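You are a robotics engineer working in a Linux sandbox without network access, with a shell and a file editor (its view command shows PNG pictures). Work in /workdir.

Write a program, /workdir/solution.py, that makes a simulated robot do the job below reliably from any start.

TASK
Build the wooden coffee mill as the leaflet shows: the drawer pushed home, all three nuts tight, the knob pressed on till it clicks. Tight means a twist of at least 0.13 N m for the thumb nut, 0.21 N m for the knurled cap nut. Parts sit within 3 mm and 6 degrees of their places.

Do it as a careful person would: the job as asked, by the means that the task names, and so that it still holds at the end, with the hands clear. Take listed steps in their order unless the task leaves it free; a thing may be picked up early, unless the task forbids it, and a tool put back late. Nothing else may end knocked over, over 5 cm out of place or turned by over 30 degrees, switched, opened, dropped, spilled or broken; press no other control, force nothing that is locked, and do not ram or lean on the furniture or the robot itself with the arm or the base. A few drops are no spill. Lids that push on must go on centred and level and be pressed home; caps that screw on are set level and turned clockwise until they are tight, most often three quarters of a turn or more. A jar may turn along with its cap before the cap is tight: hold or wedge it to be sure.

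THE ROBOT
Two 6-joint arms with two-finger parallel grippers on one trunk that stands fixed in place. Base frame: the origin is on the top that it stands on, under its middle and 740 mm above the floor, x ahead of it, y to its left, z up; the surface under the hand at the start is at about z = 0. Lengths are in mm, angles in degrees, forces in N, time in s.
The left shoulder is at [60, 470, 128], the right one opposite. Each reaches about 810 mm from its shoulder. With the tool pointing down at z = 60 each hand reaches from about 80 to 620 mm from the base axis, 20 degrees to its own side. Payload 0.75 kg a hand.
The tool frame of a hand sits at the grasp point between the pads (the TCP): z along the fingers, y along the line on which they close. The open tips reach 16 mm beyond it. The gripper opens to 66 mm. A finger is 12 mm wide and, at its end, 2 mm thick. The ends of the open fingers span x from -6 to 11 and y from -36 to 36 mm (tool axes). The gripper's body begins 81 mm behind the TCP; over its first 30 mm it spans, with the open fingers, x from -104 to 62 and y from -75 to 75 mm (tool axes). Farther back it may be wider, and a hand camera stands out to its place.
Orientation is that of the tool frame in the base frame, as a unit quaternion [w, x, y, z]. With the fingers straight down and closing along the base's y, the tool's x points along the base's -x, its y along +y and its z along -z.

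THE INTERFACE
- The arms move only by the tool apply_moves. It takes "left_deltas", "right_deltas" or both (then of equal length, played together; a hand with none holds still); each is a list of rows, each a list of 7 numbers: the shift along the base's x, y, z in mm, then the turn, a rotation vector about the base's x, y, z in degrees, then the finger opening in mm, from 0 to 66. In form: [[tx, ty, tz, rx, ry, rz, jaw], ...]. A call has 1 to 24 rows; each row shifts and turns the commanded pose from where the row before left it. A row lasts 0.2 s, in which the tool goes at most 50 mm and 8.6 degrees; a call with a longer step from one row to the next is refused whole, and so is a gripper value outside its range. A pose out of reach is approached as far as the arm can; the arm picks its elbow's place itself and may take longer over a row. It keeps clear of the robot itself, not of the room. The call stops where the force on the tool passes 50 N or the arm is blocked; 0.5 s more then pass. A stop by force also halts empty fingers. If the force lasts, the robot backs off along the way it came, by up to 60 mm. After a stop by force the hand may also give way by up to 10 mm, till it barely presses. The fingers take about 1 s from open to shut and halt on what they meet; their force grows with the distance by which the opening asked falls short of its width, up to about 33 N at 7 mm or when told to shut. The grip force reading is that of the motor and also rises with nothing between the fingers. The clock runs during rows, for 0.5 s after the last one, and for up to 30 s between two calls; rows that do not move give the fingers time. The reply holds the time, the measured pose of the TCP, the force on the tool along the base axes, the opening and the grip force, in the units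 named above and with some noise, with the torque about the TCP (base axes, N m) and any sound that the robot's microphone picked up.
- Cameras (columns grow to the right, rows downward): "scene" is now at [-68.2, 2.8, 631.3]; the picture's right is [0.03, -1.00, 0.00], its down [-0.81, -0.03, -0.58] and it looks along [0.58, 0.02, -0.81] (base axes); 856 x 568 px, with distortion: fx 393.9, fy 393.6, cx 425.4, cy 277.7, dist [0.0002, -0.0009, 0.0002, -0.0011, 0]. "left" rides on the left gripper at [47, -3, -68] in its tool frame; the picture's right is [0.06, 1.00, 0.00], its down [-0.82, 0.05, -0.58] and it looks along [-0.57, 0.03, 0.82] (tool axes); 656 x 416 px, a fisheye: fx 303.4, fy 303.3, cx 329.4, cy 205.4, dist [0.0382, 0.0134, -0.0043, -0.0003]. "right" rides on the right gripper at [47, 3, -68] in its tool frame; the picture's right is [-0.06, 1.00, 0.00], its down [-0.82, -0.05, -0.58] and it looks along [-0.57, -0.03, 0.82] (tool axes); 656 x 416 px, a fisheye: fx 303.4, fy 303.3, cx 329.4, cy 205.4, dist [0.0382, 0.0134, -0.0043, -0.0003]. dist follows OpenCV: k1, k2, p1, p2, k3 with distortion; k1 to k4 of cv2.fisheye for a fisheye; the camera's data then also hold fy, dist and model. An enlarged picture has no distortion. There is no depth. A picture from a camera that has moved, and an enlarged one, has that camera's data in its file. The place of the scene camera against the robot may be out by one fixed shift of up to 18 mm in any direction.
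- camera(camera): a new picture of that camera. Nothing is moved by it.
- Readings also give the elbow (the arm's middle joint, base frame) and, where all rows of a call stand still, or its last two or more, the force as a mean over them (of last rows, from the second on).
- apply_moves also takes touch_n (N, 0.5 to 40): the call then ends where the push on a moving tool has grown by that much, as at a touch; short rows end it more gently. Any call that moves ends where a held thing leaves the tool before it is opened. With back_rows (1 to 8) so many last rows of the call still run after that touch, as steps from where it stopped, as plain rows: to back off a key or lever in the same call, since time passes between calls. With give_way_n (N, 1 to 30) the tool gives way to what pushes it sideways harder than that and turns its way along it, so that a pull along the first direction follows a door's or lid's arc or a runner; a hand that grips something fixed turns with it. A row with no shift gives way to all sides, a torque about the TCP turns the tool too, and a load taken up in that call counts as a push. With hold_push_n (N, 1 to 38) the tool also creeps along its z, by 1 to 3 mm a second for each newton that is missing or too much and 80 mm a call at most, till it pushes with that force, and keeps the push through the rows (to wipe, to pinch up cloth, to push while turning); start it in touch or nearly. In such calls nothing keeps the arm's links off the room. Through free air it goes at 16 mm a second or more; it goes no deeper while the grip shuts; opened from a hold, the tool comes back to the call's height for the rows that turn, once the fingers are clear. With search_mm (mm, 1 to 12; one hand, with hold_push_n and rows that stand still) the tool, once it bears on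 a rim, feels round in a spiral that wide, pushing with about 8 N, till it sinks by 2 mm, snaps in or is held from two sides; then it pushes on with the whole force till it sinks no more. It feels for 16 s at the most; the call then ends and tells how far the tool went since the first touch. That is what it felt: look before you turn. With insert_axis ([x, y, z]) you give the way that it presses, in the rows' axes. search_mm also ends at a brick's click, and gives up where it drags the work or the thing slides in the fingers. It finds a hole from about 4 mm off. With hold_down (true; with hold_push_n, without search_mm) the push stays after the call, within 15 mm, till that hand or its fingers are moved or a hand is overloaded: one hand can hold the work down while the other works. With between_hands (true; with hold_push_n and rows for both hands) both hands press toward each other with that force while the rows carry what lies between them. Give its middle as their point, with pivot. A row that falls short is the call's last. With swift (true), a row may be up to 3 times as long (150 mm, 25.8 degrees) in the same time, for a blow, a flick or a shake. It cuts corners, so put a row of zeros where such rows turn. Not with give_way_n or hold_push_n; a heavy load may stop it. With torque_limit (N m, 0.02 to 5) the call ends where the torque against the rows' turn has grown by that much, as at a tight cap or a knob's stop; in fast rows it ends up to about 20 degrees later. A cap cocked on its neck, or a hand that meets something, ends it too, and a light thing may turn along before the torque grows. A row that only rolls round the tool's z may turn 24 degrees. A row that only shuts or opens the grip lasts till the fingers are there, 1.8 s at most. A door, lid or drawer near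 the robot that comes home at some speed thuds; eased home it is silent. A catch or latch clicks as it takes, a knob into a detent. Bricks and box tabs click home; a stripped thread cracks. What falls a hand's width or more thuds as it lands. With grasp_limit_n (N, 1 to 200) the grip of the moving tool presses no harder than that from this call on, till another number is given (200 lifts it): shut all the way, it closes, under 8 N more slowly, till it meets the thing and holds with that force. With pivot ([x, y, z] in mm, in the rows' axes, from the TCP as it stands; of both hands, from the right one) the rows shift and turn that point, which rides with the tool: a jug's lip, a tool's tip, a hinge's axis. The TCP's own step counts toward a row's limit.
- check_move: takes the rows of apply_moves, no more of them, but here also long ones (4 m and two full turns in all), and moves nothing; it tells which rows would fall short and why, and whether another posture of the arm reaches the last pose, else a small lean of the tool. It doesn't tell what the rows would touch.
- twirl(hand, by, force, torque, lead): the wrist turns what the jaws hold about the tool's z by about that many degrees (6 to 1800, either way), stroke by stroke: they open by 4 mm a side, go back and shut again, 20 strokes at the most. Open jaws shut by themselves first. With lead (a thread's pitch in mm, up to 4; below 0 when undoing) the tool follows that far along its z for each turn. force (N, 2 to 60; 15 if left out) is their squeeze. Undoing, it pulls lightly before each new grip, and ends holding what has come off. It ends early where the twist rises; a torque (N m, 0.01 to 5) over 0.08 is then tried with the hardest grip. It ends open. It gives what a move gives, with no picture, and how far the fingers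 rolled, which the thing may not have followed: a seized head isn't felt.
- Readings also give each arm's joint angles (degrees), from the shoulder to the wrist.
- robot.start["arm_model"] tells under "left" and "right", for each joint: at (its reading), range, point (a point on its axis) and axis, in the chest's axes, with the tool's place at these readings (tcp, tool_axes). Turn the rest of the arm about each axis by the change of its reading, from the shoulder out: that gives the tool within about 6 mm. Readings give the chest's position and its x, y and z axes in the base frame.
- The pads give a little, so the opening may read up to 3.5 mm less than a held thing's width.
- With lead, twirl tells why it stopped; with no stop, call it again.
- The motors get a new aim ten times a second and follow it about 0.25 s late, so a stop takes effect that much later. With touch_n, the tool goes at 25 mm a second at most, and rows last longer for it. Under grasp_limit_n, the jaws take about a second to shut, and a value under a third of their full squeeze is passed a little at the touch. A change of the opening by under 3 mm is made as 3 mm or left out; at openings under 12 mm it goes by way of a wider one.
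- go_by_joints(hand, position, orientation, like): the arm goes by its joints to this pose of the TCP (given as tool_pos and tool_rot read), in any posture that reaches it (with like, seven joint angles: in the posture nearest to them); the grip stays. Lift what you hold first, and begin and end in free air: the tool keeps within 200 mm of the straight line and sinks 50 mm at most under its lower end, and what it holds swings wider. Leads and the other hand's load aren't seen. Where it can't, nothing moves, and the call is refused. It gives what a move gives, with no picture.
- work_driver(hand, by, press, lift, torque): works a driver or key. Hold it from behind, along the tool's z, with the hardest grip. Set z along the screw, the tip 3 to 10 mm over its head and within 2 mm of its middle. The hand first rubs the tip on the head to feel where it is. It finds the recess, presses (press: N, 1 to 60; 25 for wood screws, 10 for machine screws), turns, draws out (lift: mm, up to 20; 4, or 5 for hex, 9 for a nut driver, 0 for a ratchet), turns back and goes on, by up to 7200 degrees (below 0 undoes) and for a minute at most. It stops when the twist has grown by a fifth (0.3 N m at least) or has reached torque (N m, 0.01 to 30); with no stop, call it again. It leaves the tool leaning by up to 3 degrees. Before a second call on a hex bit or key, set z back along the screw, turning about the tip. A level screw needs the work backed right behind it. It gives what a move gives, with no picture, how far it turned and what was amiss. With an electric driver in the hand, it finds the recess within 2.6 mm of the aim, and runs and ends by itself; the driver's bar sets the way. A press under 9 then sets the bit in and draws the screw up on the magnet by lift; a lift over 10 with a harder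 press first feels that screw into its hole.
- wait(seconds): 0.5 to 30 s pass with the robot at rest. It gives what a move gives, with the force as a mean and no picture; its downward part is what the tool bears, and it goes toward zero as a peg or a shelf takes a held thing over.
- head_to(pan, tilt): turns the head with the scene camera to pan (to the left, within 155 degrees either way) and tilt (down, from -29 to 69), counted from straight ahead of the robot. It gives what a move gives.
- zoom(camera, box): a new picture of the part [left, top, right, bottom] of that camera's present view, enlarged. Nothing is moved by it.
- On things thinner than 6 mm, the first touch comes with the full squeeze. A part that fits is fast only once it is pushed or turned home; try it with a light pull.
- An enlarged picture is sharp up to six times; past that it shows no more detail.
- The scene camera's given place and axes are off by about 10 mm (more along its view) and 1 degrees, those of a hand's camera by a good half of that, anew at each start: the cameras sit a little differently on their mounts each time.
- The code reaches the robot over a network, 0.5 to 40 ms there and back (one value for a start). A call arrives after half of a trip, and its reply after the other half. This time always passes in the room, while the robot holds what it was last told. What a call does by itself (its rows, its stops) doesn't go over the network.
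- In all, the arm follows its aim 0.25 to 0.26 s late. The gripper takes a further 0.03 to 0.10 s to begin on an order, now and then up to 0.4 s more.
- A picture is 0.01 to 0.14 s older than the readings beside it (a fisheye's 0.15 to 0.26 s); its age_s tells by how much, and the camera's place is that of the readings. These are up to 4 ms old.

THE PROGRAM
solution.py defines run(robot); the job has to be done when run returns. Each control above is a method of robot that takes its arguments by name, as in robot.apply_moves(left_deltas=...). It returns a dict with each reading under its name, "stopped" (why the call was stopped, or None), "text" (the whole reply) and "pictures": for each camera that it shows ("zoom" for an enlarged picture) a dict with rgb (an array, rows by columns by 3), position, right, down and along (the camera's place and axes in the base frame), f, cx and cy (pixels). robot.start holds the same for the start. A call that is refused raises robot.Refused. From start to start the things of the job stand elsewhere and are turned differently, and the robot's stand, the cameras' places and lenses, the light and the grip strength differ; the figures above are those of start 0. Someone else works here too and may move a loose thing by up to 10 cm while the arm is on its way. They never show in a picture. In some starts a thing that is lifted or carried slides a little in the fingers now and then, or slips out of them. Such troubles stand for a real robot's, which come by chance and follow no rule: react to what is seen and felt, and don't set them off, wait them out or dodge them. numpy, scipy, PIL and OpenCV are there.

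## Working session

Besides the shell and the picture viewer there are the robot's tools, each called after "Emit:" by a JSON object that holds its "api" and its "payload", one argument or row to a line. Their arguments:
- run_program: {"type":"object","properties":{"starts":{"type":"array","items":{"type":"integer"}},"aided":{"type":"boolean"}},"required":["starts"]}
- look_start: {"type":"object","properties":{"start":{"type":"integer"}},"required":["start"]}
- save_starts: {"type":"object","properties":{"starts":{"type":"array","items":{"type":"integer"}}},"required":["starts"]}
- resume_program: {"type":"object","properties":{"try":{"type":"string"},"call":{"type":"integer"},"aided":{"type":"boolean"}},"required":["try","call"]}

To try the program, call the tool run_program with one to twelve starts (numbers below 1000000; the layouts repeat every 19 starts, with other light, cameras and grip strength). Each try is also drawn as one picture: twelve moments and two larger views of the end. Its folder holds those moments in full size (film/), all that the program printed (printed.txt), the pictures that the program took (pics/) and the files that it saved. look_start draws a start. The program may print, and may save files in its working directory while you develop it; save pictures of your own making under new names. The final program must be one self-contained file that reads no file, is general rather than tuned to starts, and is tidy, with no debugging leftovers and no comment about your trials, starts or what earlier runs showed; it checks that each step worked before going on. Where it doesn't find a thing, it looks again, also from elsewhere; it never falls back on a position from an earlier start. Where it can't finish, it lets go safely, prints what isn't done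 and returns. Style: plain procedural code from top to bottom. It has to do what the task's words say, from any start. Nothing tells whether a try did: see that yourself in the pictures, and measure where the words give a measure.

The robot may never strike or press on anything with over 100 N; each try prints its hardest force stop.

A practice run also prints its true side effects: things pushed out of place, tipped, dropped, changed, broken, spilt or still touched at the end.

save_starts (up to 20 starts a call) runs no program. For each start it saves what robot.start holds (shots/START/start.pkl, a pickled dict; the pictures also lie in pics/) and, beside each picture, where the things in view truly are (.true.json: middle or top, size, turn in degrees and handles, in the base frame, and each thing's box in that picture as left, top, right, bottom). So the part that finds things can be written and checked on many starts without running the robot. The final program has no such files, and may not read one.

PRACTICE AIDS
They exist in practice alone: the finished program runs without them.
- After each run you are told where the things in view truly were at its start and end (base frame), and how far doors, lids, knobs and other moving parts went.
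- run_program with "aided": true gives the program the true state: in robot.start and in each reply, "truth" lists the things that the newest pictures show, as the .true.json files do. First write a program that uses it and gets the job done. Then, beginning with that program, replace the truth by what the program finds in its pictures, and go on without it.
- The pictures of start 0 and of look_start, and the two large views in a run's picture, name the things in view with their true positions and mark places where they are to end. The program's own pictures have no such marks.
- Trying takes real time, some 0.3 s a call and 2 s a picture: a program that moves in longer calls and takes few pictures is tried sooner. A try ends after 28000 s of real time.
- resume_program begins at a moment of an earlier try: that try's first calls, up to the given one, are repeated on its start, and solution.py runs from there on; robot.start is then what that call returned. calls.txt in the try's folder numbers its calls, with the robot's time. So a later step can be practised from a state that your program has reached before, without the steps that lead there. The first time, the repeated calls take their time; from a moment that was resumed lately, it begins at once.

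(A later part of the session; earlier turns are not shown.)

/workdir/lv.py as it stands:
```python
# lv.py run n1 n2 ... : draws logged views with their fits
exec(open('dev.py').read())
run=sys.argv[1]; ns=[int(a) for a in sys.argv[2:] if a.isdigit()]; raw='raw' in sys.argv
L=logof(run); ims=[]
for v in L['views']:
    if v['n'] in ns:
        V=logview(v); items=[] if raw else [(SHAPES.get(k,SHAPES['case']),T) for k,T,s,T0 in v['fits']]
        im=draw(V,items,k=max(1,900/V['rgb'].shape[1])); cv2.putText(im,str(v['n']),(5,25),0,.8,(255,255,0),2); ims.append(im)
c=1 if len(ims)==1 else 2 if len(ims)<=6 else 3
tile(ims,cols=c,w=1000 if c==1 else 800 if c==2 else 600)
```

```bash
cd /workdir && cat src/h_plan.py src/h_spots.py src/i_pick.py
```

```text
# ---------------------------------------------------------------- choosing grips

ROUND = np.arange(0, 360, 15)
PITCHES = (0, -15, 15, -30, 30, 45)
LYING = tuple(side * pitch for pitch in (40, 50, 60, 75, 90, 105, 120) for side in (-1, 1))
UPENDED = tuple(side * pitch for pitch in (130, 140, 150, 175) for side in (-1, 1))


def grips(width, spots, turns, pitches, cost=0.0, pad=2.0):
    """Tool poses in a part's frame. A spot is x, y, the height of the fingertips' lowest corner, and a yaw."""
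    return [(flat(0, 0, 0, turn) @ pointing((x, y, low + 5 * np.abs(heading(pitch)).sum()), yaw, pitch)
             @ pose((-pad, 0, 5 - TIP[2])), width, cost)
            for x, y, low, yaw in spots for turn in turns for pitch in pitches]


def fallen(axis, angles, width, point, low):
    """Grips at a point of a long part, for when it has rolled over about its length by one of these angles."""
    return [(pose(point, angle * axis) @ T, width, cost) for angle in angles
            for T, _, cost in grips(width, [(0, 0, low, bearing(axis))], (0, 180), PITCHES)]


LENGTHWISE = {'drawer': Y, 'bridge': X, 'crank': X}
GRIPS = {
    'case': [grip for yaw in (0, -12, 12, -20, 20)
             for grip in grips(53.8, [(0, 0, 86, yaw)], (0, 180), (-40, -30, -15, 30, 38, 45), abs(yaw) / 12)],
    'drawer': grips(56, [(0, 14, 12, 90)], [0], PITCHES + (8, 22, 38)) + grips(56, [(0, 36, 12, 90)], [0], PITCHES, 1.0)
    + grips(56, [(0, 36, 12, -90), (0, 70, 12, -90), (0, 70, 12, 90)], [0], PITCHES, 2.0)
    + fallen(Y, (90, -90), 36.2, (0, 36, 18.1), 17),
    'shaft': grips(12, [(0, 0, 72, 0)], ROUND, PITCHES + LYING),
    'ring': grips(45.9, [(0, 0, 9.5, 0)], ROUND, PITCHES + LYING)
    + grips(45.9, [(0, 0, 3, yaw) for yaw in range(45, 136, 15)], (0, 180), UPENDED),
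    'hopper': grips(3.2, [(0, -37.2, 37, 0), (0, 37.2, 37, 0)], ROUND, PITCHES + (-50, -40, 38, 55))
    + grips(3.4, [(0, -29.1, 0, 0), (0, 29.1, 0, 0)], ROUND, UPENDED),
    'bridge': grips(25.9, [(0, 0, 2, 0)], (0, 180), PITCHES)
    + grips(25.9, [(0, 0, 2, yaw) for yaw in (-30, -15, 15, 30)], (0, 180), PITCHES, 0.5)
    + fallen(X, (90, -90), 9.7, (22, 0, 4.9), -1) + fallen(X, (90, -90), 9.7, (-22, 0, 4.9), -1),
    'thumb nut': grips(22.3, [(0, 0, 2.5, 0)], ROUND, PITCHES + LYING, pad=0),
    'collar': grips(20.8, [(0, 0, 2.5, 0)], ROUND, PITCHES + LYING),
    'wheel': grips(35, [(0, 0, 2, 0)], ROUND, PITCHES) + grips(35, [(0, 0, -0.5, 0)], ROUND, LYING, 1.0),
    'crank': grips(11.7, [(22, 0, 2, 0), (22, 0, 2, 180)], [0], PITCHES)
    + grips(21.9, [(0, 0, 2.5, yaw) for yaw in (-40, -20, 20, 40, 140, 160, 200, 220)], [0], PITCHES, 3.0)
    + fallen(X, (90, -90), 8.4, (36, 0, 4.7), -1) + fallen(X, [180], 11.7, (36, 0, 4.7), -3),
    'cap nut': grips(23.5, [(0, 0, 2.5, 0)], ROUND, PITCHES + LYING, pad=0)
    + grips(23.5, [(0, 0, 0, 0)], ROUND, UPENDED, pad=0),
    'knob': grips(29.6, [(0, 0, 22, 0)], ROUND, PITCHES + LYING + UPENDED),
}
PERIOD = {'case': 360, 'drawer': 360, 'crank': 360, 'ring': 180, 'bridge': 180, 'shaft': 60}  # the rest are round
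LEVEL = 0.14  # how much the line on which the fingers close may slope
HOVER = 60.0  # how far back from a grip the hand first looks


def wide_for(width):
    return min(66.0, width + 14)


def loose_for(width):
    return min(66.0, width + 8)


def strain(hand, poses):
    """How awkward each pose is for the arm; without limit where it is out of reach."""
    q = angles_for(hand, poses)
    pitch = np.degrees(np.arccos(np.clip(-poses[..., 2, 2], -1, 1)))
    cost = ((np.maximum(48 - q[..., 2], 0) / 12) ** 2 + (pitch / 28) ** 2 + (q[..., 5] / 140) ** 4
            + (np.maximum(30 - q[..., 4], 0) / 10) ** 2)
    return np.where(within_reach(q), cost, np.inf)


def effort(hand, ways, opening, strangers, familiars, nearest):
    """The cost of each way, which is a row of tool poses: its strain, and how near it comes to things.

    The fingers are meant to come close to the familiars, but not nearer than the nearest.
    """
    cost = strain(hand, ways).max(1)
    good = np.flatnonzero(np.isfinite(cost))
    if len(good):
        poses = ways[good].reshape(-1, 4, 4)
        _, first, again = np.unique(np.round(poses.reshape(-1, 16), 1) + 0.0, True, True, axis=0)
        poses = poses[first]
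        room = np.minimum.reduce([clearance(hand_solids(opening), poses, strangers + ROBOT + walls(), 16.0),
                                  (clearance(pair(FINGERS, opening), poses, familiars, 5.0) - nearest + 1) * 4,
                                  clearance(PALM, poses, familiars, 16.0), clearance(PALM, poses, ROBOT, 32.0) - 16,
                                  forearm_room(hand, poses, strangers + familiars + ROBOT, 16.0)])
        room = room[again.ravel()].reshape(len(good), -1).min(1)
        cost[good] += np.where(room > 4, (np.maximum(16 - room, 0) / 5) ** 2, np.inf)
    return cost


def mill_effort(hand, ways, opening, *but):
    """The cost of each way to a place at the mill or on the table."""
    mill = [name for name in things if name == 'case' or 'seat' in things[name]]
    rest = [name for name in things if name not in mill]
    return effort(hand, ways, opening, solids_around(*mill, *but), solids_around(*rest, *but) + TABLE, 1.0)


def poor_sight(hand, poses, point):
    """The cost of having this point far from the middle of the camera's view."""
    seen = unit(carry(inv(poses @ state['mount'][hand]), [point])[:, 0])
    return beyond(np.degrees(np.arccos(seen[:, 2])), 35, 60)


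def pick_costs(hand, name, at, suits):
    """For each grip, the cost of taking the thing from this place. Grips that have been tried in vain cost more."""
    tools, widths, costs = map(np.array, zip(*GRIPS[things[name]['kind']]))
    costs[[not suits(tool) for tool in tools]] = np.inf
    tools = at @ tools
    ways = np.stack([tools @ pose(-back * Z) for back in np.linspace(0, HOVER, 4)], 1)
    costs[(np.abs(tools[:, 2, 1]) > LEVEL) | (tools[:, 2, 2] > -0.6)] = np.inf
    for tried in state['tried'].get((hand, name), []):
        costs += 3 * np.exp(-4 * ((tools - tried)[:, :3, :3] ** 2).sum((1, 2)))
    for width in set(widths):
        which = (widths == width) & np.isfinite(costs)
        costs[which] += effort(hand, ways[which], wide_for(width), solids_around(name),
                               placed(shape_of(name), at) + TABLE, -1.0)
    return costs


def turned_ways(name, at):
    return np.array([at @ flat(0, 0, 0, turn) for turn in range(0, 360, PERIOD.get(things[name]['kind'], 15))])


def best_grip(name, at, goals, backs, suits=lambda grip: True, watched=None):
    """The cheapest way to bring a thing from a place to one of the goals: its cost, hand, grip, width and goal.

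    backs are the steps from the goal through which it comes in; the camera is to see the watched point from the last.
    """
    kind = things[name]['kind']
    tools, widths, _ = map(np.array, zip(*GRIPS[kind]))
    plans = [(np.inf,)]
    for hand in HANDS:
        costs = pick_costs(hand, name, at, suits)
        for width in set(widths):
            which = np.flatnonzero((widths == width) & np.isfinite(costs))
            ways = np.array(backs) @ (goals[None] @ tools[which, None]).reshape(-1, 1, 4, 4)
            total = np.where(np.abs(ways[:, 0, 2, 1]) > (0.8 if kind in LENGTHWISE else LEVEL), np.inf, 0)
            total[total == 0] = mill_effort(hand, ways[total == 0], loose_for(width), name)
            if watched is not None:
                total += poor_sight(hand, ways[:, -1], watched)
            total = total.reshape(len(which), len(goals)) + costs[which, None]
            if len(which):
                i, j = np.unravel_index(total.argmin(), total.shape)
                plans.append((total[i, j], hand, tools[which[i]], width, goals[j]))
    return min(plans, key=lambda plan: plan[0])
# ---------------------------------------------------------------- choosing places on the table

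def loose_things():
    return [name for name, thing in things.items() if 'at' in thing and name != 'case']


def learn_table():
    """The table is only known to be there among the things and the robot's own feet."""
    feet = all_dots(ROBOT)
    dots = np.vstack([feet[feet[:, 0] > 0]] + [dots_of(name) for name in things if not missing([name])])
    state['table'] = cv2.convexHull(dots[dots[:, 2] < 30, :2].astype(np.float32))


def table_spots(margin):
    grid = [(x, y) for x in range(-450, 600, 15) for y in range(-390, 400, 15)]
    return np.array([(x, y, 0.0) for x, y in grid if cv2.pointPolygonTest(state['table'], (x, y), True) > margin])


def from_shoulders(points):
    """How far the points are from each of the shoulders, as seen from above."""
    return np.array([np.linalg.norm((points - state['shoulder'][hand])[..., :2], axis=-1) for hand in HANDS])


def nearer_hand(point):
    return HANDS[from_shoulders(point).argmin()]


def beyond(value, easy, most):
    """A cost that begins where the value is no longer easy, and has no limit past the most."""
    return np.where(value < most, 4 * (np.maximum(value - easy, 0) / (most - easy)) ** 2, np.inf)


def skyline(solids):
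    """The highest dot over each small patch of the table, as far as it may be in a hand's way."""
    dots = all_dots(solids)
    dots = dots[np.argsort(-dots[:, 2])]
    dots = dots[dots[:, 2] < 330]
    return dots[np.unique(np.round(dots[:, :2] / 14), axis=0, return_index=True)[1]]


def outside(points, x, y0, y1):
    """How far points are from a rectangle that reaches this far to both sides of the y axis."""
    u, v = points[..., 0], points[..., 1]
    return np.hypot(np.maximum(np.abs(u) - x, 0), np.maximum(np.maximum(y0 - v, v - y1), 0))


def room_to_work(dots, goals):
    """How much room the dots leave for sliding the case to each of the goals, and for putting the drawer in there."""
    now = place_of('case')
    seen, front = carry(inv(goals), dots), -80 if 'seat' in things['drawer'] else -64
    room = outside(seen, 68, front, 64) - 14 - 0.35 * dots[:, 2]
    if 'seat' not in things['drawer']:
        room = np.minimum(room, outside(seen, 29, -210, -56) - 20 - 0.45 * np.minimum(dots[:, 2], 130))
    steps = np.array([gap(now, goal) for goal in goals])
    for share in (0.2, 0.4, 0.6, 0.8):
        between = np.tile(now, (len(goals), 1, 1))
        between[:, :3, :3] = euler('Z', [yaw_of(now) + share * steps[:, 5]])
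        between[:, :3, 3] += share * steps[:, :3]
        room = np.minimum(room, outside(carry(inv(between), dots), 68, front, 64) - 10)
    return room


def can_take(name):
    return any(pick_costs(hand, name, place_of(name), lambda grip: True).min() < 6 for hand in HANDS)


def hemmed_in(goal):
    """The parts that no hand could take in their turn, if the mill were built at this place."""
    known, names = dict(things), set()
    note_place('case', at=goal)
    for name in SEATS:
        if 'at' in things[name] and not can_take(name):
            names.add(name)
        note_place(name, seat=in_case(seat_of(name)))
    things.update(known)
    return names


def work_places():
    """Places for the case, the handiest first, each with the parts that would be in the way."""
    now = place_of('case')
    spots = table_spots(55)
    spots = spots[(np.linalg.norm(spots - now[:3, 3], axis=1) < 240) & (from_shoulders(spots).min(0) < 490)
                  & (from_shoulders(spots).max(0) < 700)]
    goals = np.array([flat(*spot[:2], 0, yaw_of(now) + turn) for spot in [now[:3, 3], *spots] for turn in range(-90, 91, 15)])
    far = from_shoulders(carry(goals, [(0, 0, 0), (POSTS[0], 0, 0), (POSTS[1], 0, 0)]))
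    ways = np.array([[in_case(drawer_at(*step)) @ grip for step in DRAWER_WAY]
                     for grip, _, cost in GRIPS['drawer'] if not cost and grip[1, 2] > 0.2])
    fitting = {'cap nut': beyond(far[..., 0], 440, 492), 'thumb nut 1': beyond(far[..., 1], 455, 515),
               'thumb nut 2': beyond(far[..., 2], 455, 515), 'shaft': beyond(far[..., 0], 490, 640),
               'drawer': np.array([strain(hand, goals[:, None, None] @ ways).max(2).min(1) for hand in HANDS])}
    shift, turn = np.linalg.norm(goals[:, :2, 3] - now[:2, 3], axis=1), np.abs(wrap(bearing(goals[:, :3, 0].T) - yaw_of(now)))
    costs = (shift + turn > 1) * 2 + shift / 70 + turn / 35
    parts = [name for name in loose_things() if name in SEATS]
    for name in parts:
        too_far = from_shoulders(place_of(name)[:3, 3]) > (535 if 'nut' in name else 590)
        detours = too_far * {'shaft': 6, 'drawer': 4}.get(name, 1.5)
        costs += (fitting.get(name, beyond(far[..., 0], 480, 600) / 2) + detours[:, None]).min(0)
    goals, costs = goals[np.isfinite(costs)], costs[np.isfinite(costs)]
    costs += beyond(-room_to_work(skyline(solids_around('case', *parts) + ROBOT), goals).min(1), -10, 5)
    rooms = {name: room_to_work(skyline(placed(shape_of(name), place_of(name))), goals).min(1) for name in parts}
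    for name, room in rooms.items():
        costs += np.minimum(beyond(-room, -25, 0) / 4, 3) * (4 if name == 'shaft' else 1)
    hopeless = hemmed_in(flat(2000, 0, 0))
    while costs.min(initial=np.inf) < np.inf:
        i = costs.argmin()
        hemmed = hemmed_in(goals[i]) - hopeless
        if all(map(can_take, hemmed)):
            yield goals[i], [name for name in parts if rooms[name][i] <= 0 or name in hemmed]
            costs[(np.abs(goals - goals[i]) < [0.01, 0.01, 0.01, 25]).all((1, 2))] = np.inf
        else:
            costs[np.linalg.norm(goals[:, :3, 3] - goals[i, :3, 3], axis=1) < 25] = np.inf


def free_spots(name):
    """Places with room to set this thing down, and a cost for how tight each is."""
    spots, dots = table_spots(25), skyline(solids_around(name) + ROBOT)
    own = all_dots(shape_of(name))
    radius = size(np.ptp(own, axis=0)[:2]) / 2
    room = (np.linalg.norm(spots[:, None, :2] - dots[:, :2], axis=-1) - 0.5 * np.minimum(dots[:, 2], 160)).min(1)
    room = np.minimum(room, 20 + room_to_work(spots, state['work place'][None])[0]) - radius
    return spots, beyond(-room, -45, -15)
# ---------------------------------------------------------------- taking things up and setting them down

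def dots_of(name):
    return carry(place_of(name), all_dots(shape_of(name)))


def turned_by_lugs(at, view):
    """The ring's pose with its lugs where the picture shows them; among all its edges they count for little."""
    body, *lugs = SHAPES['ring']
    others, scale = placed([body], at) + solids_around('ring'), pixels_per_mm(view, at[:3, 3])
    shifts = 0.3 * scale * np.stack(np.meshgrid([-1, 0, 1], [-1, 0, 1]), -1).reshape(-1, 1, 2)

    def score(yaw):
        T = at @ flat(0, 0, 0, yaw)
        pixels, normals = edge_pixels(view, T, *visible_edges(lugs, T, view, others))
        found = (agreement(view, pixels + shifts, normals, 0.2 * scale) - 0.3).sum(1).max()
        believed = (0.5 if len(pixels) > 25 else 1.5) * np.exp(-(yaw / 4) ** 2)
        return found / np.sqrt(len(pixels) + 40) + believed

    say('lugs', *max(((yaw, round(score(yaw), 1)) for yaw in np.arange(-90, 90, 1.5)), key=lambda p: p[1]))
    return at @ flat(0, 0, 0, max(np.arange(-90, 90, 1.5), key=score))


def see_on_table(hand, name, within):
    """Looks at a thing near where it is believed to be, and corrects that belief."""
    state['handled'] = name
    view, kind = hand_view(hand, dots_of(name), within * 0.7), things[name]['kind']
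    spread = ON_KNURLS if on_knurls(kind, place_of(name)) else ON_TABLE
    at, share = fit_near(SHAPES[kind], spun(place_of(name), FACETS.get(kind, [0])), view, within, spread, solids_around(name))
    if share < FAIR:
        raise Failed(f'the {name} is not where it was')
    note_place(name, at=turned_by_lugs(at, view) if name == 'ring' else at)


def see_lugs():
    """The ring's lugs show only from close by, and its grip depends on them."""
    for hand in lookouts(place_of('ring')[:3, 3], 170, 2, (15, 0, 30)):
        see_on_table(hand, 'ring', 20)


def see_in_hand(hand, name, view, within=5.0):
    """Corrects the belief of how a thing sits in the fingers, where it may slide or swing. False if it isn't seen."""
    tool, others, yaws = tool_now(hand), solids_around(name), FACETS.get(things[name]['kind'], [0])
    at, share = fit_near(shape_of(name), spun(place_of(name), yaws), view, within, (4, 4, 4, 4, 4, 4), others)
    if share < 0.75 * max(things[name].get('share', 0.4), 0.33):
        poses = [T for swing in range(-40, 41, 10) for out in range(-5, 36 if name == 'shaft' else 11, 5)
                 for T in spun(tool @ pose((0, 0, out), (0, swing, 0)) @ state['gripped'], yaws)]
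        moved = fit_near(shape_of(name), poses, hand_view(hand, dots_of(name), 18), 12, (6, 4, 6, 4, 10, 4), others)
        if moved[1] > 1.15 * max(share, ENOUGH):
            at, share = moved
    if share > FAIR:
        note_place(name, held=(hand, inv(tool) @ at), share=share)
    return share > FAIR


def alike(name, at, wanted):
    """The thing's pose with that turn about its axis, among those that make no difference, nearest to the wanted."""
    turn = yaw_of(inv(at) @ wanted)
    period = PERIOD.get(things[name]['kind'])
    return at @ flat(0, 0, 0, turn - wrap(turn, period) if period else turn)


def grasp(hand, name, grip, width):
    planned, dots = place_of(name), carry(inv(grip), all_dots(shape_of(name)))
    near = np.clip(TIP[2] - dots[np.abs(dots[:, 0]) < 10, 2].min() + 11, 22, 36)  # where the tips are still clear of it
    state.update(handled=name, trying=((hand, name), planned @ grip))

    def aim(back):
        return alike(name, place_of(name), planned) @ grip @ pose(-back * Z)

    park(other(hand))
    state['jaw'][hand] = wide_for(width)
    travel(hand, aim(HOVER))
    see_on_table(hand, name, 20)
    if size(gap(planned @ grip, aim(0))[3:]) > 15:
        raise Failed(f'the {name} is turned otherwise than it seemed')
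    glide(hand, aim(near))
    see_on_table(hand, name, 5)
    if size(carry(inv(aim(0)), tool_now(hand)[:3, 3])[:2]) > 3:
        settle(hand, aim(near - 3), aim(0)[:3, 2], 2.0)
    if creep(hand, aim(0), aim(0)[:3, 2]) > 5:
        raise Failed(f'the fingers do not get round the {name}')
    set_jaw(hand, 0, grasp_limit_n=200)
    if not width - 5 < reading(hand, 'finger_gap') < width + 3:
        raise Failed(f'the fingers did not shut on the {name}')
    state['gripped'] = inv(tool_now(hand)) @ place_of(name)
    note_place(name, held=(hand, state['gripped']))
    del state['trying']


def pick(hand, name, grip, width, goal):
    """Takes a thing up. Returns its goal, turned about its axis so that the tool gets there as it was planned."""
    grasp(hand, name, grip, width)
    firm = reading(hand, 'finger_gap')
    rise(hand, 25)
    if not see_in_hand(hand, name, hand_view(hand, dots_of(name), 6)) and reading(hand, 'finger_gap') < firm - 1.5:
        raise Failed(f'the {name} slipped in the fingers')
    return alike(name, goal, goal @ grip @ things[name]['held'][1])


def let_go(hand, name, **where):
    relax(hand)
    note_place(name, **where)
    set_jaw(hand, loose_for(reading(hand, 'finger_gap') + 2))


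def tool_for(name, at):
    """The pose of the tool that has the held thing at this place."""
    return at @ inv(things[name]['held'][1])


def set_down(hand, name, at):
    travel(hand, lifted(tool_for(name, at), 25))
    creep(hand, tool_for(name, lifted(at, -2)), -Z, give=4.0)
    let_go(hand, name, at=come_to_rest(name, place_of(name)))
    back_off(hand, 40)


def slide_case(hand, grip, width, goal):
    """The case is too heavy to carry, so it is slid over the table."""
    grasp(hand, 'case', grip, width)
    level, lead, firm = np.array([1, 1, 0, 0, 0, 1]), np.zeros(6), reading(hand, 'finger_gap')
    for _ in range(20):
        start = tool_now(hand)
        step = gap(start, tool_for('case', goal)) * level
        if size(step[:3]) < 4 and abs(step[5]) < 3 or size(lead[:3]) > 70 or reading(hand, 'finger_gap') < firm - 2.5:
            break
        step /= max(1, size(step[:3]) / 25, abs(step[5]) / 15)
        glide(hand, nudge(start, step), 5.0)
        lead += step - gap(start, tool_now(hand)) * level
    at = place_of('case')
    let_go(hand, 'case', at=flat(*at[:2, 3], 0, yaw_of(at)))
    back_off(hand, 90)
    find_mill()
```

```bash
cd /workdir && cat src/j_seat.py
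```

```text
# ---------------------------------------------------------------- putting parts into the mill
# Each part's guide, its seat in the guide's frame, and the heights over the seat from which the hand looks.

CRANK_YAW = 60.0
HALF_IN = 42.0  # how far out the drawer still is when the fingers have to let go of it
DRAWER_WAY = ((HALF_IN, 0), (70, 0), (102, 0), (112, 22))  # how far out and how high it is as it comes in
SEATS = {
    'drawer': ('case', flat(0, -56, 12), ()),
    'shaft': ('case', flat(0, 0, 81, CRANK_YAW), (32, 14)),
    'ring': ('case', flat(0, 0, 88), (114, 18)),
    'hopper': ('case', flat(0, 0, 80), (122, 34)),
    'bridge': ('case', flat(0, 0, 136), (68, 39)),
    'thumb nut 1': ('case', flat(POSTS[0], 0, 146), (36, 17)),
    'thumb nut 2': ('case', flat(POSTS[1], 0, 146), (36, 17)),
    'collar': ('shaft', flat(0, 0, 65), (62,)),
    'wheel': ('shaft', flat(0, 0, 78), (52,)),
    'crank': ('shaft', flat(0, 0, 88), (46, 29)),
    'cap nut': ('shaft', flat(0, 0, 101.2), (36, 17)),
    'knob': ('crank', flat(CRANK_ARM, 0, 9), (42, 23)),
}


def seat_of(name):
    guide, seat, _ = SEATS[name]
    return place_of(guide) @ seat


def in_case(at):
    return inv(place_of('case')) @ at


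def mill_solids():
    """The case with the large parts that sit in it, in its own frame, and everything else that may hide them."""
    names = [name for name in ('drawer', 'hopper', 'bridge') if name in state['done']]
    solids = SHAPES['case'] + [body for name in names for body in placed(shape_of(name), things[name]['seat'])]
    return solids, all_but('case', *names)


def all_but(*names):
    return [body for name in things if name not in names and not missing([name])
            for body in placed(shape_of(name), place_of(name))]


def fit_mill(view, within, turn):
    """Where the case is in a picture, if it has been shifted and turned by so much at most, and how sure that is."""
    case = place_of('case')
    poses = spun(flat(*case[:2, 3], 0, yaw_of(case)), sorted(range(-turn, turn + 1, 7), key=abs))
    solids, others = mill_solids()
    return fit_near(solids, poses, view, within, (30, 30, 2, 0.4, 0.4, 10), others)


def see_mill(views, within=8):
    """Corrects the belief of where the case stands."""
    solids, others = mill_solids()
    fits = [fit_near(solids, [place_of('case')], views[0], within, (8, 8, 2, 0.4, 0.4, 4), others)]
    if fits[0][1] < ENOUGH:
        fits.append(fit_mill(views[0], 40, 42))
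    at, share = refine(solids, surest(fits)[0], views, (2, 2, 2, 0.4, 0.4, 1), others, (0.8, 0.5, 0.4))
    if share < 0.12:
        raise Failed('the case is not where it was')
    note_place('case', at=at)


def find_mill():
    """Finds the case again, where it may have been shifted and turned."""
    point = carry(place_of('case'), 70 * Z)
    for hand in (nearer_hand(point), other(nearer_hand(point))):
        for _ in lookouts(point, 250, 4, (15, 0, 30), hand):
            view = hand_view(hand)
            at, share = surest([fit_mill(view, 35, 42), fit_mill(view, 120, 84)])
            if share > ENOUGH:
                return note_place('case', at=at)
    raise Failed('the case is nowhere to be seen')


def see_seated(name, view, spread=(1, 1, 0.2, 0.5, 0.5, 6), within=2.0, yaws=(0,)):
    at, share = fit_near(shape_of(name), spun(place_of(name), yaws), view, within, spread, all_but(name))
    if share > 0.12:
        note_place(name, seat=in_case(at))
    return share


def sight(hand, name):
    """Looks at the held part and at where it is to go."""
    guide = SEATS[name][0]
    points = dots_of(name)
    if guide != 'case':
        points = np.vstack([points, carry(seat_of(name), [[0, 0, -10], [0, 0, 20]])])
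    close = hand_view(hand, points, 10)
    if not see_in_hand(hand, name, close, 3):
        raise Failed(f'the {name} does not sit in the fingers as it should')
    if guide != 'crank':
        see_mill([hand_view(hand), close])
    elif see_seated(guide, close, (2, 2, 2, 0.5, 0.5, 6), 6.0, (0, -3, 3)) < FAIR:
        raise Failed('the crank is not where it was')
    if guide == 'shaft':
        see_seated(guide, close)


def lower_onto(hand, name, planned, heights, lowest=0.0):
    """Lines the held part up over its seat, with a look from each of these heights, and lowers it."""
    def aim(height):
        return lifted(tool_for(name, alike(name, seat_of(name), planned)), height)

    if size(gap(tool_now(hand), aim(heights[0]))) > 12:
        travel(hand, aim(heights[0] + 3))
    for height in heights:
        creep(hand, aim(height), -Z, 4.0, 25.0, 12.0)
        sight(hand, name)
    creep(hand, aim(heights[-1] - 3), -Z, 2.0)
    settle(hand, aim(heights[-1] - 3))
    creep(hand, aim(lowest), -Z, longest=6.0)


def height_of(name):
    """How high a part is over its seat."""
    return carry(inv(seat_of(name)), place_of(name)[:3, 3])[2]


def drawer_at(out, height=0.0):
    return seat_of('drawer') @ pose((0, -out, height))


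def plan_for(name, at):
    """The best way to bring a part from this place into the mill."""
    if name == 'drawer':
        goal = drawer_at(HALF_IN)
        return best_grip(name, at, goal[None], [drawer_at(*step) @ inv(goal) for step in DRAWER_WAY],
                         lambda grip: grip[1, 0] < 0)
    return best_grip(name, at, turned_ways(name, seat_of(name)), lifts(*np.linspace(3, SEATS[name][2][0] + 6, 4)),
                     lambda grip: 'nut' not in name or grip[2, 2] < -0.999, carry(place_of('case'), 110 * Z))


def ways_to_rest(name, at, spot):
    """Sets of poses in which to let go of a part at a spot. One that isn't upright may drop the last degrees."""
    kind, tilt = things[name]['kind'], tilt_of(at)

    def tipped(yaws, tilts):
        return on_spot(kind, [T for yaw in yaws for a in tilts for T in spun(flat(0, 0, 0, yaw) @ pose(turn=a * Y), ROUND)], spot)

    if tilt < 45:
        return [turned_ways(name, on_spot(kind, [flat(0, 0, 0, yaw_of(at) + turn)], spot)[0])
                for turn in range(0, PERIOD.get(kind, 1), 60)]
    if kind in LENGTHWISE:
        return [on_spot(kind, [flat(0, 0, 0, yaw) @ at @ pose(turn=lean * LENGTHWISE[kind]) for yaw in ROUND], spot)
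                for lean in (-47, 47)]
    return ([tipped(ROUND, [0] if kind == 'shaft' else [0, 14])]
            + [tipped([yaw - 15, yaw + 15], [tilt] if tilt < 110 else [90, 102]) for yaw in range(0, 360, 60)])


def onward_cost(name, at):
    """The cost of bringing a part from this place into the mill, if need be after standing it up."""
    cost = plan_for(name, at)[0]
    if cost == np.inf and 45 < tilt_of(at) < 110:
        cost = 40 + best_grip(name, at, ways_to_rest(name, at, at[:3, 3])[0], lifts(3, 30, 60))[0]
    return min(cost, 60 + tilt_of(at) / 3 if tilt_of(at) > 45 else 35)


def plan_relay(name, onward):
    """The best way to set a part down elsewhere. onward gives the cost of going on from a place."""
    at = place_of(name)
    spots, tight = free_spots(name)
    far = from_shoulders(spots)
    giver = from_shoulders(at[:3, 3]).argmin()
    plans = [(np.inf,)]
    for taker in np.argsort(from_shoulders(seat_of(name)[:3, 3] if name == 'drawer' else state['work place'][:3, 3])):
        costs = (tight + np.linalg.norm(spots - at[:3, 3], axis=1) / 400 + beyond(far[giver], 480, 645)
                 + beyond(far[taker], 470, 555) + beyond(-far.min(0), -260, -180))
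        for _ in range(3):
            spot = spots[costs.argmin()]
            if costs.min() >= min(plan[0] for plan in plans) - 2:
                break
            for goals in ways_to_rest(name, at, spot):
                cost, *plan = best_grip(name, at, goals, lifts(3, 30, 60))
                if cost + costs.min() < min(plan[0] for plan in plans):
                    plans.append((cost + costs.min() + onward(come_to_rest(name, plan[-1])), *plan))
            costs[np.linalg.norm(spots - spot, axis=1) < 60] = np.inf
    return min(plans, key=lambda plan: plan[0])


def relay(name, hand, grip, width, goal):
    set_down(hand, name, pick(hand, name, grip, width, goal))


def fingertips(point, pitches):
    """Poses with the shut fingertips at this point."""
    return np.array([pointing(point, yaw, pitch) @ pose(-TIP) for yaw in ROUND for pitch in pitches])


def plan_shove(name, shift):
    """The best way to push a part over the table by this shift: its cost, the hand, where it begins, and the shift."""
    at, dots, steps = place_of(name), dots_of(name), np.array([pose(share * shift) for share in np.linspace(0, 1, 5)])
    middle = (dots.min(0) + dots.max(0)) / 2 * [1, 1, 0]
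    room = clearance(shape_of(name), steps @ at, solids_around(name) + ROBOT, 60.0)
    if room.min() < min(room[0] - 1, 5) or np.linalg.norm(table_spots(0) - middle - shift, axis=1).min() > 15:
        return np.inf,
    onward = min(pick_costs(hand, name, steps[-1] @ at, lambda grip: True).min() for hand in HANDS) - room[-1] / 10
    poses = fingertips(middle + 4 * Z - 110 * unit(shift), PITCHES)
    for _ in range(6):
        poses[:, :3, 3] += (clearance(pair(FINGERS, 0), poses, placed(shape_of(name), at), 60.0) - 6)[:, None] * unit(shift)
    ways = np.hstack([poses[:, None] @ [pose(-HOVER * Z), pose(-HOVER / 2 * Z)], steps @ poses[:, None]])
    costs = np.array([mill_effort(hand, ways, 0.0, name) for hand in HANDS]) + np.abs(poses[:, :3, 0] @ unit(shift))
    i, j = np.unravel_index(costs.argmin(), costs.shape)
    return costs[i, j] + onward, HANDS[i], poses[j], shift


def shove_clear(name):
    """Pushes a part that is too hemmed in for any grip into the open, with the shut fingertips."""
    cost, *plan = min((plan_shove(name, length * heading(side)) for side in ROUND[::2] for length in (45, 80)),
                      key=lambda plan: plan[0])
    say('SHOVE', name, cost, plan[:1], plan[2:])
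    if cost < np.inf:
        hand, T, shift = plan
        park(other(hand))
        state['jaw'][hand], state['handled'] = 0, name
        travel(hand, T @ pose(-HOVER * Z))
        if creep(hand, T, T[:3, 2], 2.0) < 5:
            short = creep(hand, pose(shift) @ T, unit(shift), 3.0, 8.0)
            note_place(name, at=pose(shift - (short + 6) * unit(shift)) @ place_of(name))
        back_off(hand, 50)


def take(name):
    """Takes a part up so that it can go into the mill, if need be by way of other places on the table."""
    for relays_left in (3, 2, 1, 0):
        if name == 'ring':
            see_lugs()
        cost, *plan = plan_for(name, place_of(name))
        if cost <= 8 or not relays_left:
            break
        detour, *first = plan_relay(name, lambda at: onward_cost(name, at))
        say('relay', name, cost, detour, first[:1], first and first[-1][:3, 3], first and tilt_of(first[-1]))
        if detour + (10 if name == 'shaft' else 2) >= cost:
            break
        relay(name, *first)
    if cost == np.inf:
        if not can_take(name):
            shove_clear(name)
        raise Failed(f'no grip brings the {name} into the mill')
    hand, grip, width, goal = plan
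    say('=====', name, cost, hand, 'pitch', 180 - tilt_of(grip))
    return hand, pick(hand, name, grip, width, goal)


def is_home(name, at):
    miss = gap(np.eye(4), inv(seat_of(name)) @ at)
    return (-miss[1] < 2.0 if name == 'drawer' else miss[2] < (7 if name == 'knob' else 3.5)) and size(miss[3:5]) < 6


def look_at_seat(name):
    """Looks from the side whether a part is at its seat or over it. Returns its pose, if it is."""
    seat, dots = in_case(seat_of(name)), carry(seat_of(name), all_dots(shape_of(name)))
    yaws = FACETS.get(things[name]['kind'], {'shaft': range(-30, 30, 10), 'crank': range(-9, 10, 3)}.get(name, [0]))
    shifts = np.arange(0, 90, 1.5)[:, None] * -Y if name == 'drawer' else np.arange(0, 22, 1.5)[:, None] * Z
    spread = (0.7, 3, 0.7, 1, 1, 1) if name == 'drawer' else (0.7, 0.7, 3, 3, 3, 10)
    point = carry(seat_of(name), (0, -15, 30)) if name == 'drawer' else dots[dots[:, 2] > dots[:, 2].max() - 20].mean(0)

    def in_sight(eye):
        return (~hidden(all_but(name), dots[::len(dots) // 150 + 1], eye)).mean()

    def suits(camera):
        right, down, ahead = carry(inv(camera) @ place_of('case'), 80 * Z)
        return size([right / 2, down]) < 0.85 * ahead and in_sight(camera[:3, 3]) >= 0.6 * most

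    most = max(in_sight(point + 130 * (heading(side) + Z)) for side in ROUND[::3])
    fits = [(None, ENOUGH)]
    for hand in lookouts(point, 180, 4, (36, 24, 12, 0), suits=suits):
        close = hand_view(hand, dots, 22)
        try:
            see_mill([hand_view(hand), close], 15)
        except Failed:
            continue
        poses = [place_of('case') @ pose(shift) @ T for shift in shifts for T in spun(seat, yaws)]
        at, share = fit_among(shape_of(name), poses, close, 0.8, spread, all_but(name))
        say('SEAT', name, round(share, 2), gap(np.eye(4), inv(seat_of(name)) @ at))
        if share > SURE or share > ENOUGH and is_home(name, at):
            return at
        fits.append((at, share))
    return surest(fits)[0]


def check_seat(name):
    """Makes sure that a part is home. If it isn't, notes where it has stuck."""
    at = look_at_seat(name)
    if at is None:
        note_lost(name)
        raise Failed(f'the {name} is not at its seat')
    if not is_home(name, at):
        note_place(name, **({'seat': in_case(at)} if name in FASTENED else {'at': at}))
        raise Failed(f'the {name} is not home')
    turn = yaw_of(inv(seat_of(name)) @ at) * (name in ('shaft', 'crank'))
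    note_place(name, seat=in_case(seat_of(name) @ flat(0, 0, 0, turn)))


ENGAGED = {'shaft': 3, 'ring': 3, 'hopper': 8, 'bridge': 10, 'collar': 12, 'wheel': 4, 'crank': 5, 'knob': 11}
FASTENED = ('drawer', 'thumb nut 1', 'thumb nut 2', 'cap nut', 'knob')


def work_in(hand, name, planned):
    """Turns a perched part to and fro about its axis under a light push, till it sinks."""
    def aim(height, turn):
        return tool_for(name, alike(name, seat_of(name), planned) @ flat(0, 0, height, turn))

    perched = height_of(name)
    glide(hand, aim(perched - 6, 0), 2.0)
    for turn in (1.5, 3, 4.5, 2, 0, -1.5, -3, -4.5, -6, -7.5, -4, 0, 4, 6, 7.5):
        glide(hand, aim(height_of(name), turn), 2.0)
        say('work in', turn, height_of(name))
        if height_of(name) < perched - 2.5:
            return creep(hand, aim(0, turn), -Z, longest=6.0)
    relax(hand)


def slide_on(name):
    hand, goal = take(name)
    for attempt in range(3):
        lower_onto(hand, name, goal, SEATS[name][2][-1 if attempt else 0:])
        if height_of(name) > ENGAGED[name]:
            checkpoint('perched')
            work_in(hand, name, goal)
        sight(hand, name)
        say('rel', gap(seat_of(name), alike(name, place_of(name), seat_of(name))))
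        if height_of(name) < ENGAGED[name]:
            break
        rise(hand, 12)
    else:
        raise Failed(f'the {name} does not go on')
    let_go(hand, name, seat=in_case(alike(name, seat_of(name), place_of(name))))
    back_off(hand, 30)


def easiest(hand, poses, backs, *but):
    """The easiest of these poses for the shut hand, coming in through these steps back: its cost, the hand, the pose."""
    costs = mill_effort(hand, np.array(backs) @ poses[:, None], 0.0, *but)
    return costs.min(), hand, poses[costs.argmin()]


def drawer_out():
    return -carry(inv(seat_of('drawer')), place_of('drawer')[:3, 3])[1]


def put_drawer():
    """Sets the drawer's far end on the sill before the opening, and slides it in as far as the fingers allow."""
    def aim(out, height):
        return tool_for('drawer', drawer_at(out, height))

    hand, _ = take('drawer')
    travel(hand, aim(*DRAWER_WAY[-1]))
    sight(hand, 'drawer')
    for _ in range(3):
        glide(hand, aim(102, 6), 5.0)
        sight(hand, 'drawer')
        settle(hand, aim(96, 4.5), Z, 1.2)
        creep(hand, aim(95.5, -0.7), -Z, give=4.0)
        for out in (80, HALF_IN):
            creep(hand, aim(out, 0.2), place_of('case')[:3, 1], 3.0, 8.0, 16.0)
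            sight(hand, 'drawer')
            say('rel', gap(np.eye(4), inv(seat_of('drawer')) @ place_of('drawer')))
            if drawer_out() > out + 10:
                break
        else:
            let_go(hand, 'drawer', seat=in_case(drawer_at(drawer_out())))
            return back_off(hand, 45)
        creep(hand, aim(106, 1), -place_of('case')[:3, 1], 4.0, 20.0, 25.0)
    raise Failed('the drawer does not go into its opening')


def push_drawer():
    """Pushes the drawer home by its knob, with the shut fingers. Where it wedges, the push changes its slope."""
    inward, poses = place_of('case')[:3, 1], fingertips(carry(drawer_at(0), (0, -55, 16)), PITCHES)
    for _ in range(5):
        poses[:, :3, 3] += clearance(pair(FINGERS, 0), poses, placed(SHAPES['drawer'], drawer_at(0)))[:, None] * inward
    before = pose(-(drawer_out() + 10) * inward)
    backs = [np.eye(4), before, lifted(before, 40)]
    cost, hand, T = min((easiest(hand, poses, backs, 'drawer') for hand in HANDS), key=lambda plan: plan[0])
    if cost == np.inf:
        raise Failed('no hand gets in front of the drawer')
    say('push', cost, hand, 180 - tilt_of(T))
    park(other(hand))
    state['jaw'][hand] = 0
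    travel(hand, lifted(before, 40) @ T)
    creep(hand, before @ T, -Z, 2.0)
    for lift in (1, 3, -1, 2):
        if creep(hand, pose(5 * inward) @ T, inward, longest=8.0, give=16.0) < 12:
            break
        say('JAM', lift)
        press(hand, angles_now(hand), 6 * inward + lift * Z)
        relax(hand)
    rise(hand, 15, -inward)
    back_off(hand, 50)


def keep_drawer_home():
    """Pushes the drawer in again if it has crept out as the case was shaken."""
    for allowed in (1.3, 2.0, 2.0):
        at = look_at_seat('drawer')
        if at is None or -carry(inv(seat_of('drawer')), at[:3, 3])[1] < allowed:
            return
        note_place('drawer', seat=in_case(at))
        push_drawer()
        note_place('drawer', seat=SEATS['drawer'][1])
    raise Failed('it does not go home')
```

```bash
cd /workdir && cat exp/odd.py exp/res.py; cat dev.py | head -60; sed -n 1,200p exp/debug.py | cut -c1-200 | grep -n "def "; python3 lv.py 47_85 181 184 186 188 && echo ok
```

```text
class Done(Exception): pass
def plan_for(name, at): return (0.0,0,np.eye(4),0,0) if tilt_of(at)<5 else (np.inf,)
_pick=pick
def pick(hand,*a):
    if hand==0: raise Done
    return _pick(hand,*a)
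def true_tilt(name):
    k=things[name]['kind']; return [(t['tilt'],t['centre']) for t in DBG['truths'] if TRUE[t['name']]==k]
def upset(name,a):
    kind,at=things[name]['kind'],place_of(name)
    spots,c=free_spots(name); far=from_shoulders(spots); g=from_shoulders(at[:3,3]).argmin()
    c=c+np.linalg.norm(spots-at[:3,3],axis=1)/400+beyond(far[g],400,560)+beyond(-far.min(0),-300,-200); plans=[]
    for _ in range(4):
        spot=spots[c.argmin()]; c[np.linalg.norm(spots-spot,axis=1)<60]=np.inf
        if kind in LENGTHWISE:
            cost,*p=best_grip(name,at,on_spot(kind,[flat(0,0,0,y)@at@pose(turn=np.sign(a)*50*LENGTHWISE[kind]) for y in ROUND],spot),lifts(10,30,60))
            if p:
                p[-1]=lifted(on_spot(kind,[p[-1]@pose(turn=(a-np.sign(a)*50)*LENGTHWISE[kind])],spot)[0],0)
                while clearance(hand_solids(loose_for(p[2])),(p[-1]@p[1])[None],solids_around(name)+TABLE)[0]<5: p[-1]=lifted(p[-1],2)
                if not np.isfinite(strain(p[0],(p[-1]@p[1])[None])[0]): cost=np.inf
        else: cost,*p=best_grip(name,at,on_spot(kind,[T for y in ROUND[::2] for T in spun(flat(0,0,0,y)@pose(turn=a*Y),ROUND)],spot),lifts(3,30,60))
        plans.append((cost,*p))
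    cost,*p=min(plans,key=lambda p:p[0])
    if cost==np.inf: raise Failed('no upset')
    relay(name,*p); note_lost(name); state['done']=[]; search([name],things[name]['near']*[1,1,0])
    print('UPSET',name,a,'seen',round(tilt_of(place_of(name))),true_tilt(name))
def build():
    state['work place']=place_of('case')
    k=int(abs(state['robot'].start['left_tool_pos'][0]))%3
    tests=[[('cap nut',[90,114]),('knob',[134]),('thumb nut 1',[90]),('wheel',[90]),('collar',[90])],
           [('knob',[134]),('cap nut',[90,147]),('ring',[90]),('collar',[90,178]),('thumb nut 1',[90,178])],
           [('cap nut',[90,178]),('knob',[175]),('wheel',[90,178]),('cap nut',[90,114]),('hopper',[75])]][k]
    for name,angles in tests:
        try:
            for a in angles: upset(name,a)
        except Lost as e: print('LOST',name); continue
        except Failed as e: print('upset failed',name,e); state['handled']=name; recover(name)
        for attempt in range(4):
            try:
                if attempt: recover(name)
                try: take(name)
                except Done:
                    for hand in lookouts(place_of(name)[:3,3],200,1): see_on_table(hand,name,20)
                    print('RIGHTED',name,true_tilt(name)); break
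            except Failed as e: 
                print('again',e); checkpoint('failed')
                if isinstance(e,Lost): break
    DBG.pop('rel',None)
def dump(): _dump()
def _run(robot):
    restore(robot,'041_start70',373,373)
    for k in list(SEATS)[5:]: state['done'].append(k)
    state['done'].remove('crank'); _do=do_step
    try:
        recover('bridge'); do_step('bridge')
    except Failed as e: print('FAILED',e)
    for hand in HANDS: free_hand(hand); park(hand)
import json,pickle,glob,sys,time
from PIL import Image
for f in sorted(glob.glob('/workdir/src/*.py')): exec(compile(open(f).read(),f,'exec'))
np.set_printoptions(precision=2,suppress=True,linewidth=200)
def load(path):
    path=path.replace('.png','')
    p=json.load(open(path+'.json')); p['rgb']=np.array(Image.open(path+'.png').convert('RGB')); return as_view(p)
def rp(run,n):
    return load(glob.glob(f'/workdir/runs/{run:03d}_*/pics/{n:03d}_*.png')[0])
def draw(view,items,others=(),gamma=0.6,k=1,crop=False):
    im=(255*(view['rgb']/255.)**gamma).astype(np.uint8)
    im=cv2.resize(im,None,fx=k,fy=k,interpolation=cv2.INTER_CUBIC); allp=[]
    for j,(solids,T) in enumerate(items):
        oth=list(others)+[s for i,(ss,TT) in enumerate(items) if i!=j for s in placed(ss,TT)]
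        P,Tn=visible_edges(solids,T,view,oth)
        for u in (project(view,carry(T,P))+.5)*k-.5:
            cv2.circle(im,(int(u[0]*16),int(u[1]*16)),14,[(255,0,255),(0,255,255),(255,0,0),(0,255,0)][j%4],-1,cv2.LINE_AA,4); allp.append(u)
    if crop and allp:
        a=np.maximum(np.min(allp,0)-25,0).astype(int);b=(np.max(allp,0)+25).astype(int); im=im[a[1]:b[1],a[0]:b[0]]
    return im
def tile(ims,out='m.png',cols=3,w=640):
    ims=[cv2.resize(i,None,fx=w/max(i.shape[:2]),fy=w/max(i.shape[:2]),interpolation=cv2.INTER_AREA if max(i.shape[:2])>w else cv2.INTER_CUBIC) for i in ims]
    H=max(i.shape[0] for i in ims); rows=(len(ims)+cols-1)//cols
    M=np.zeros((H*rows,w*cols,3),np.uint8)
    for n,i in enumerate(ims): M[(n//cols)*H:(n//cols)*H+i.shape[0],(n%cols)*w:(n%cols)*w+i.shape[1]]=i[:,:w]
    Image.fromarray(M).save(out)
def shift_search(solids,T,view,mm,blur_mm=0.6,others=(),top=4):
    P,Tn=visible_edges(solids,T,view,others)
    sc=pixels_per_mm(view,carry(T,P.mean(0))); st=max(1,len(P)//250); px,nm=edge_pixels(view,T,P[::st],Tn[::st])
    g=np.arange(-mm,mm+.01,blur_mm*1.5)*sc
    G=np.stack(np.meshgrid(g,g),-1)
    s=agreement(view,px[None,None]+G[:,:,None],nm,blur_mm*sc).mean(-1)
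    pk=np.argwhere(s==ndimage.maximum_filter(s,5)); pk=pk[np.argsort(-s[tuple(pk.T)])][:top]
    c=carry(T,P.mean(0)); out=[]
    for i,j in pk:
        a=view['at']; d=carry(inv(a),c); d2=d+np.r_[G[i,j]/view['f']*d[2],0]
        w=np.cross(unit(d),unit(d2)); out.append(a@pose(turn=np.degrees(w))@inv(a)@T)
    return out
def locate(solids,T,view,mm=25,blur=0.8,spread=(20,20,20,4,4,4)):
    r=[(*refine(solids,c,[view],spread,reaches=(5,3,2,1.2,.7,.4)),0) for c in shift_search(solids,T,view,mm,blur)]
    return max(r,key=lambda x:x[1])
def fitshape(make,par,free,obs,reaches=(2,1.2,.8,.5,.4,.3),sig=3.):
    """obs: list of [views,T]; joint fit of shape and poses"""
    par=dict(par); p0=dict(par); n=len(free)
    for reach in reaches:
      for it in range(2):
        base=make(par); pert=[make(dict(par,**{k:par[k]+1e-3})) for k in free]
        H=np.zeros((n+6*len(obs),)*2); g=np.zeros(len(H)); data=[]
        for o,(views,T) in enumerate(obs):
          for v in views:
            eye=carry(inv(T),v['at'][:3,3]); Cn,P,Tn,sh=edge_points(base,eye)
            k=sh&in_frame(v,project(v,carry(T,P)))&~hidden(base,Cn,eye)
            px,nm=edge_pixels(v,T,P[k],Tn[k]); sc=pixels_per_mm(v,carry(T,P[k].mean(0)))
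            m,w=nearest_edges(v,px,nm,reach*sc); J=np.zeros((k.sum(),len(H)))
            for i,s in enumerate(pert):
                Q=edge_points(s,eye)[1]
                if len(Q)==len(P): J[:,i]=np.clip(((project(v,carry(T,Q[k]))-px)*nm).sum(1)/1e-3,-2*sc,2*sc)
            for i,s in enumerate(np.eye(6)): J[:,n+6*o+i]=((project(v,carry(nudge(T,.01*s),P[k]))-px)*nm).sum(1)/.01
            data.append((J,m,w,np.full(len(m),max(reach*sc,3)/3)))
        J,m,w,wd=[np.concatenate(x) for x in zip(*data)]
6:def say(*a): _print(f"[{DBG['n']}]",*a,file=LOG,flush=True)
8:def print(*a): say('PRINT',*a); _print(f"[{DBG['n']}]",*a)
10:def ask(control,**k):
19:def robot_keys(): return {'clock','chest position','chest axes','head pan, tilt',''}|{f'{h}_{k}' for h in HANDS for k in('tool_pos','tool_rot','ft_force','ft_torque','finger_gap','grip_force','joint a
20:def keep(v,hand):
26:def hand_view(hand,*a,**k): return keep(_hand_view(hand,*a,**k),hand)
28:def zoom_in(w,*a,**k): return keep(_zoom_in(w,*a,**k),w['camera'])
30:def fit_among(solids,T,view,*a,**k):
36:def fit_near(solids,T,view,*a,**k):
42:def dump():
46:def from_truth(truth):
59:def begin(robot):
64:def checkpoint(tag=''):
66:def restore(robot,run,n,call=None):
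70:def play(hand,rows,**k):
75:def roll(hand,angle,*a,**k):
78:def truth_find(name):
83:def again(f,*a):
92:def fit_at(view,kind,spot,*a):
ok
```

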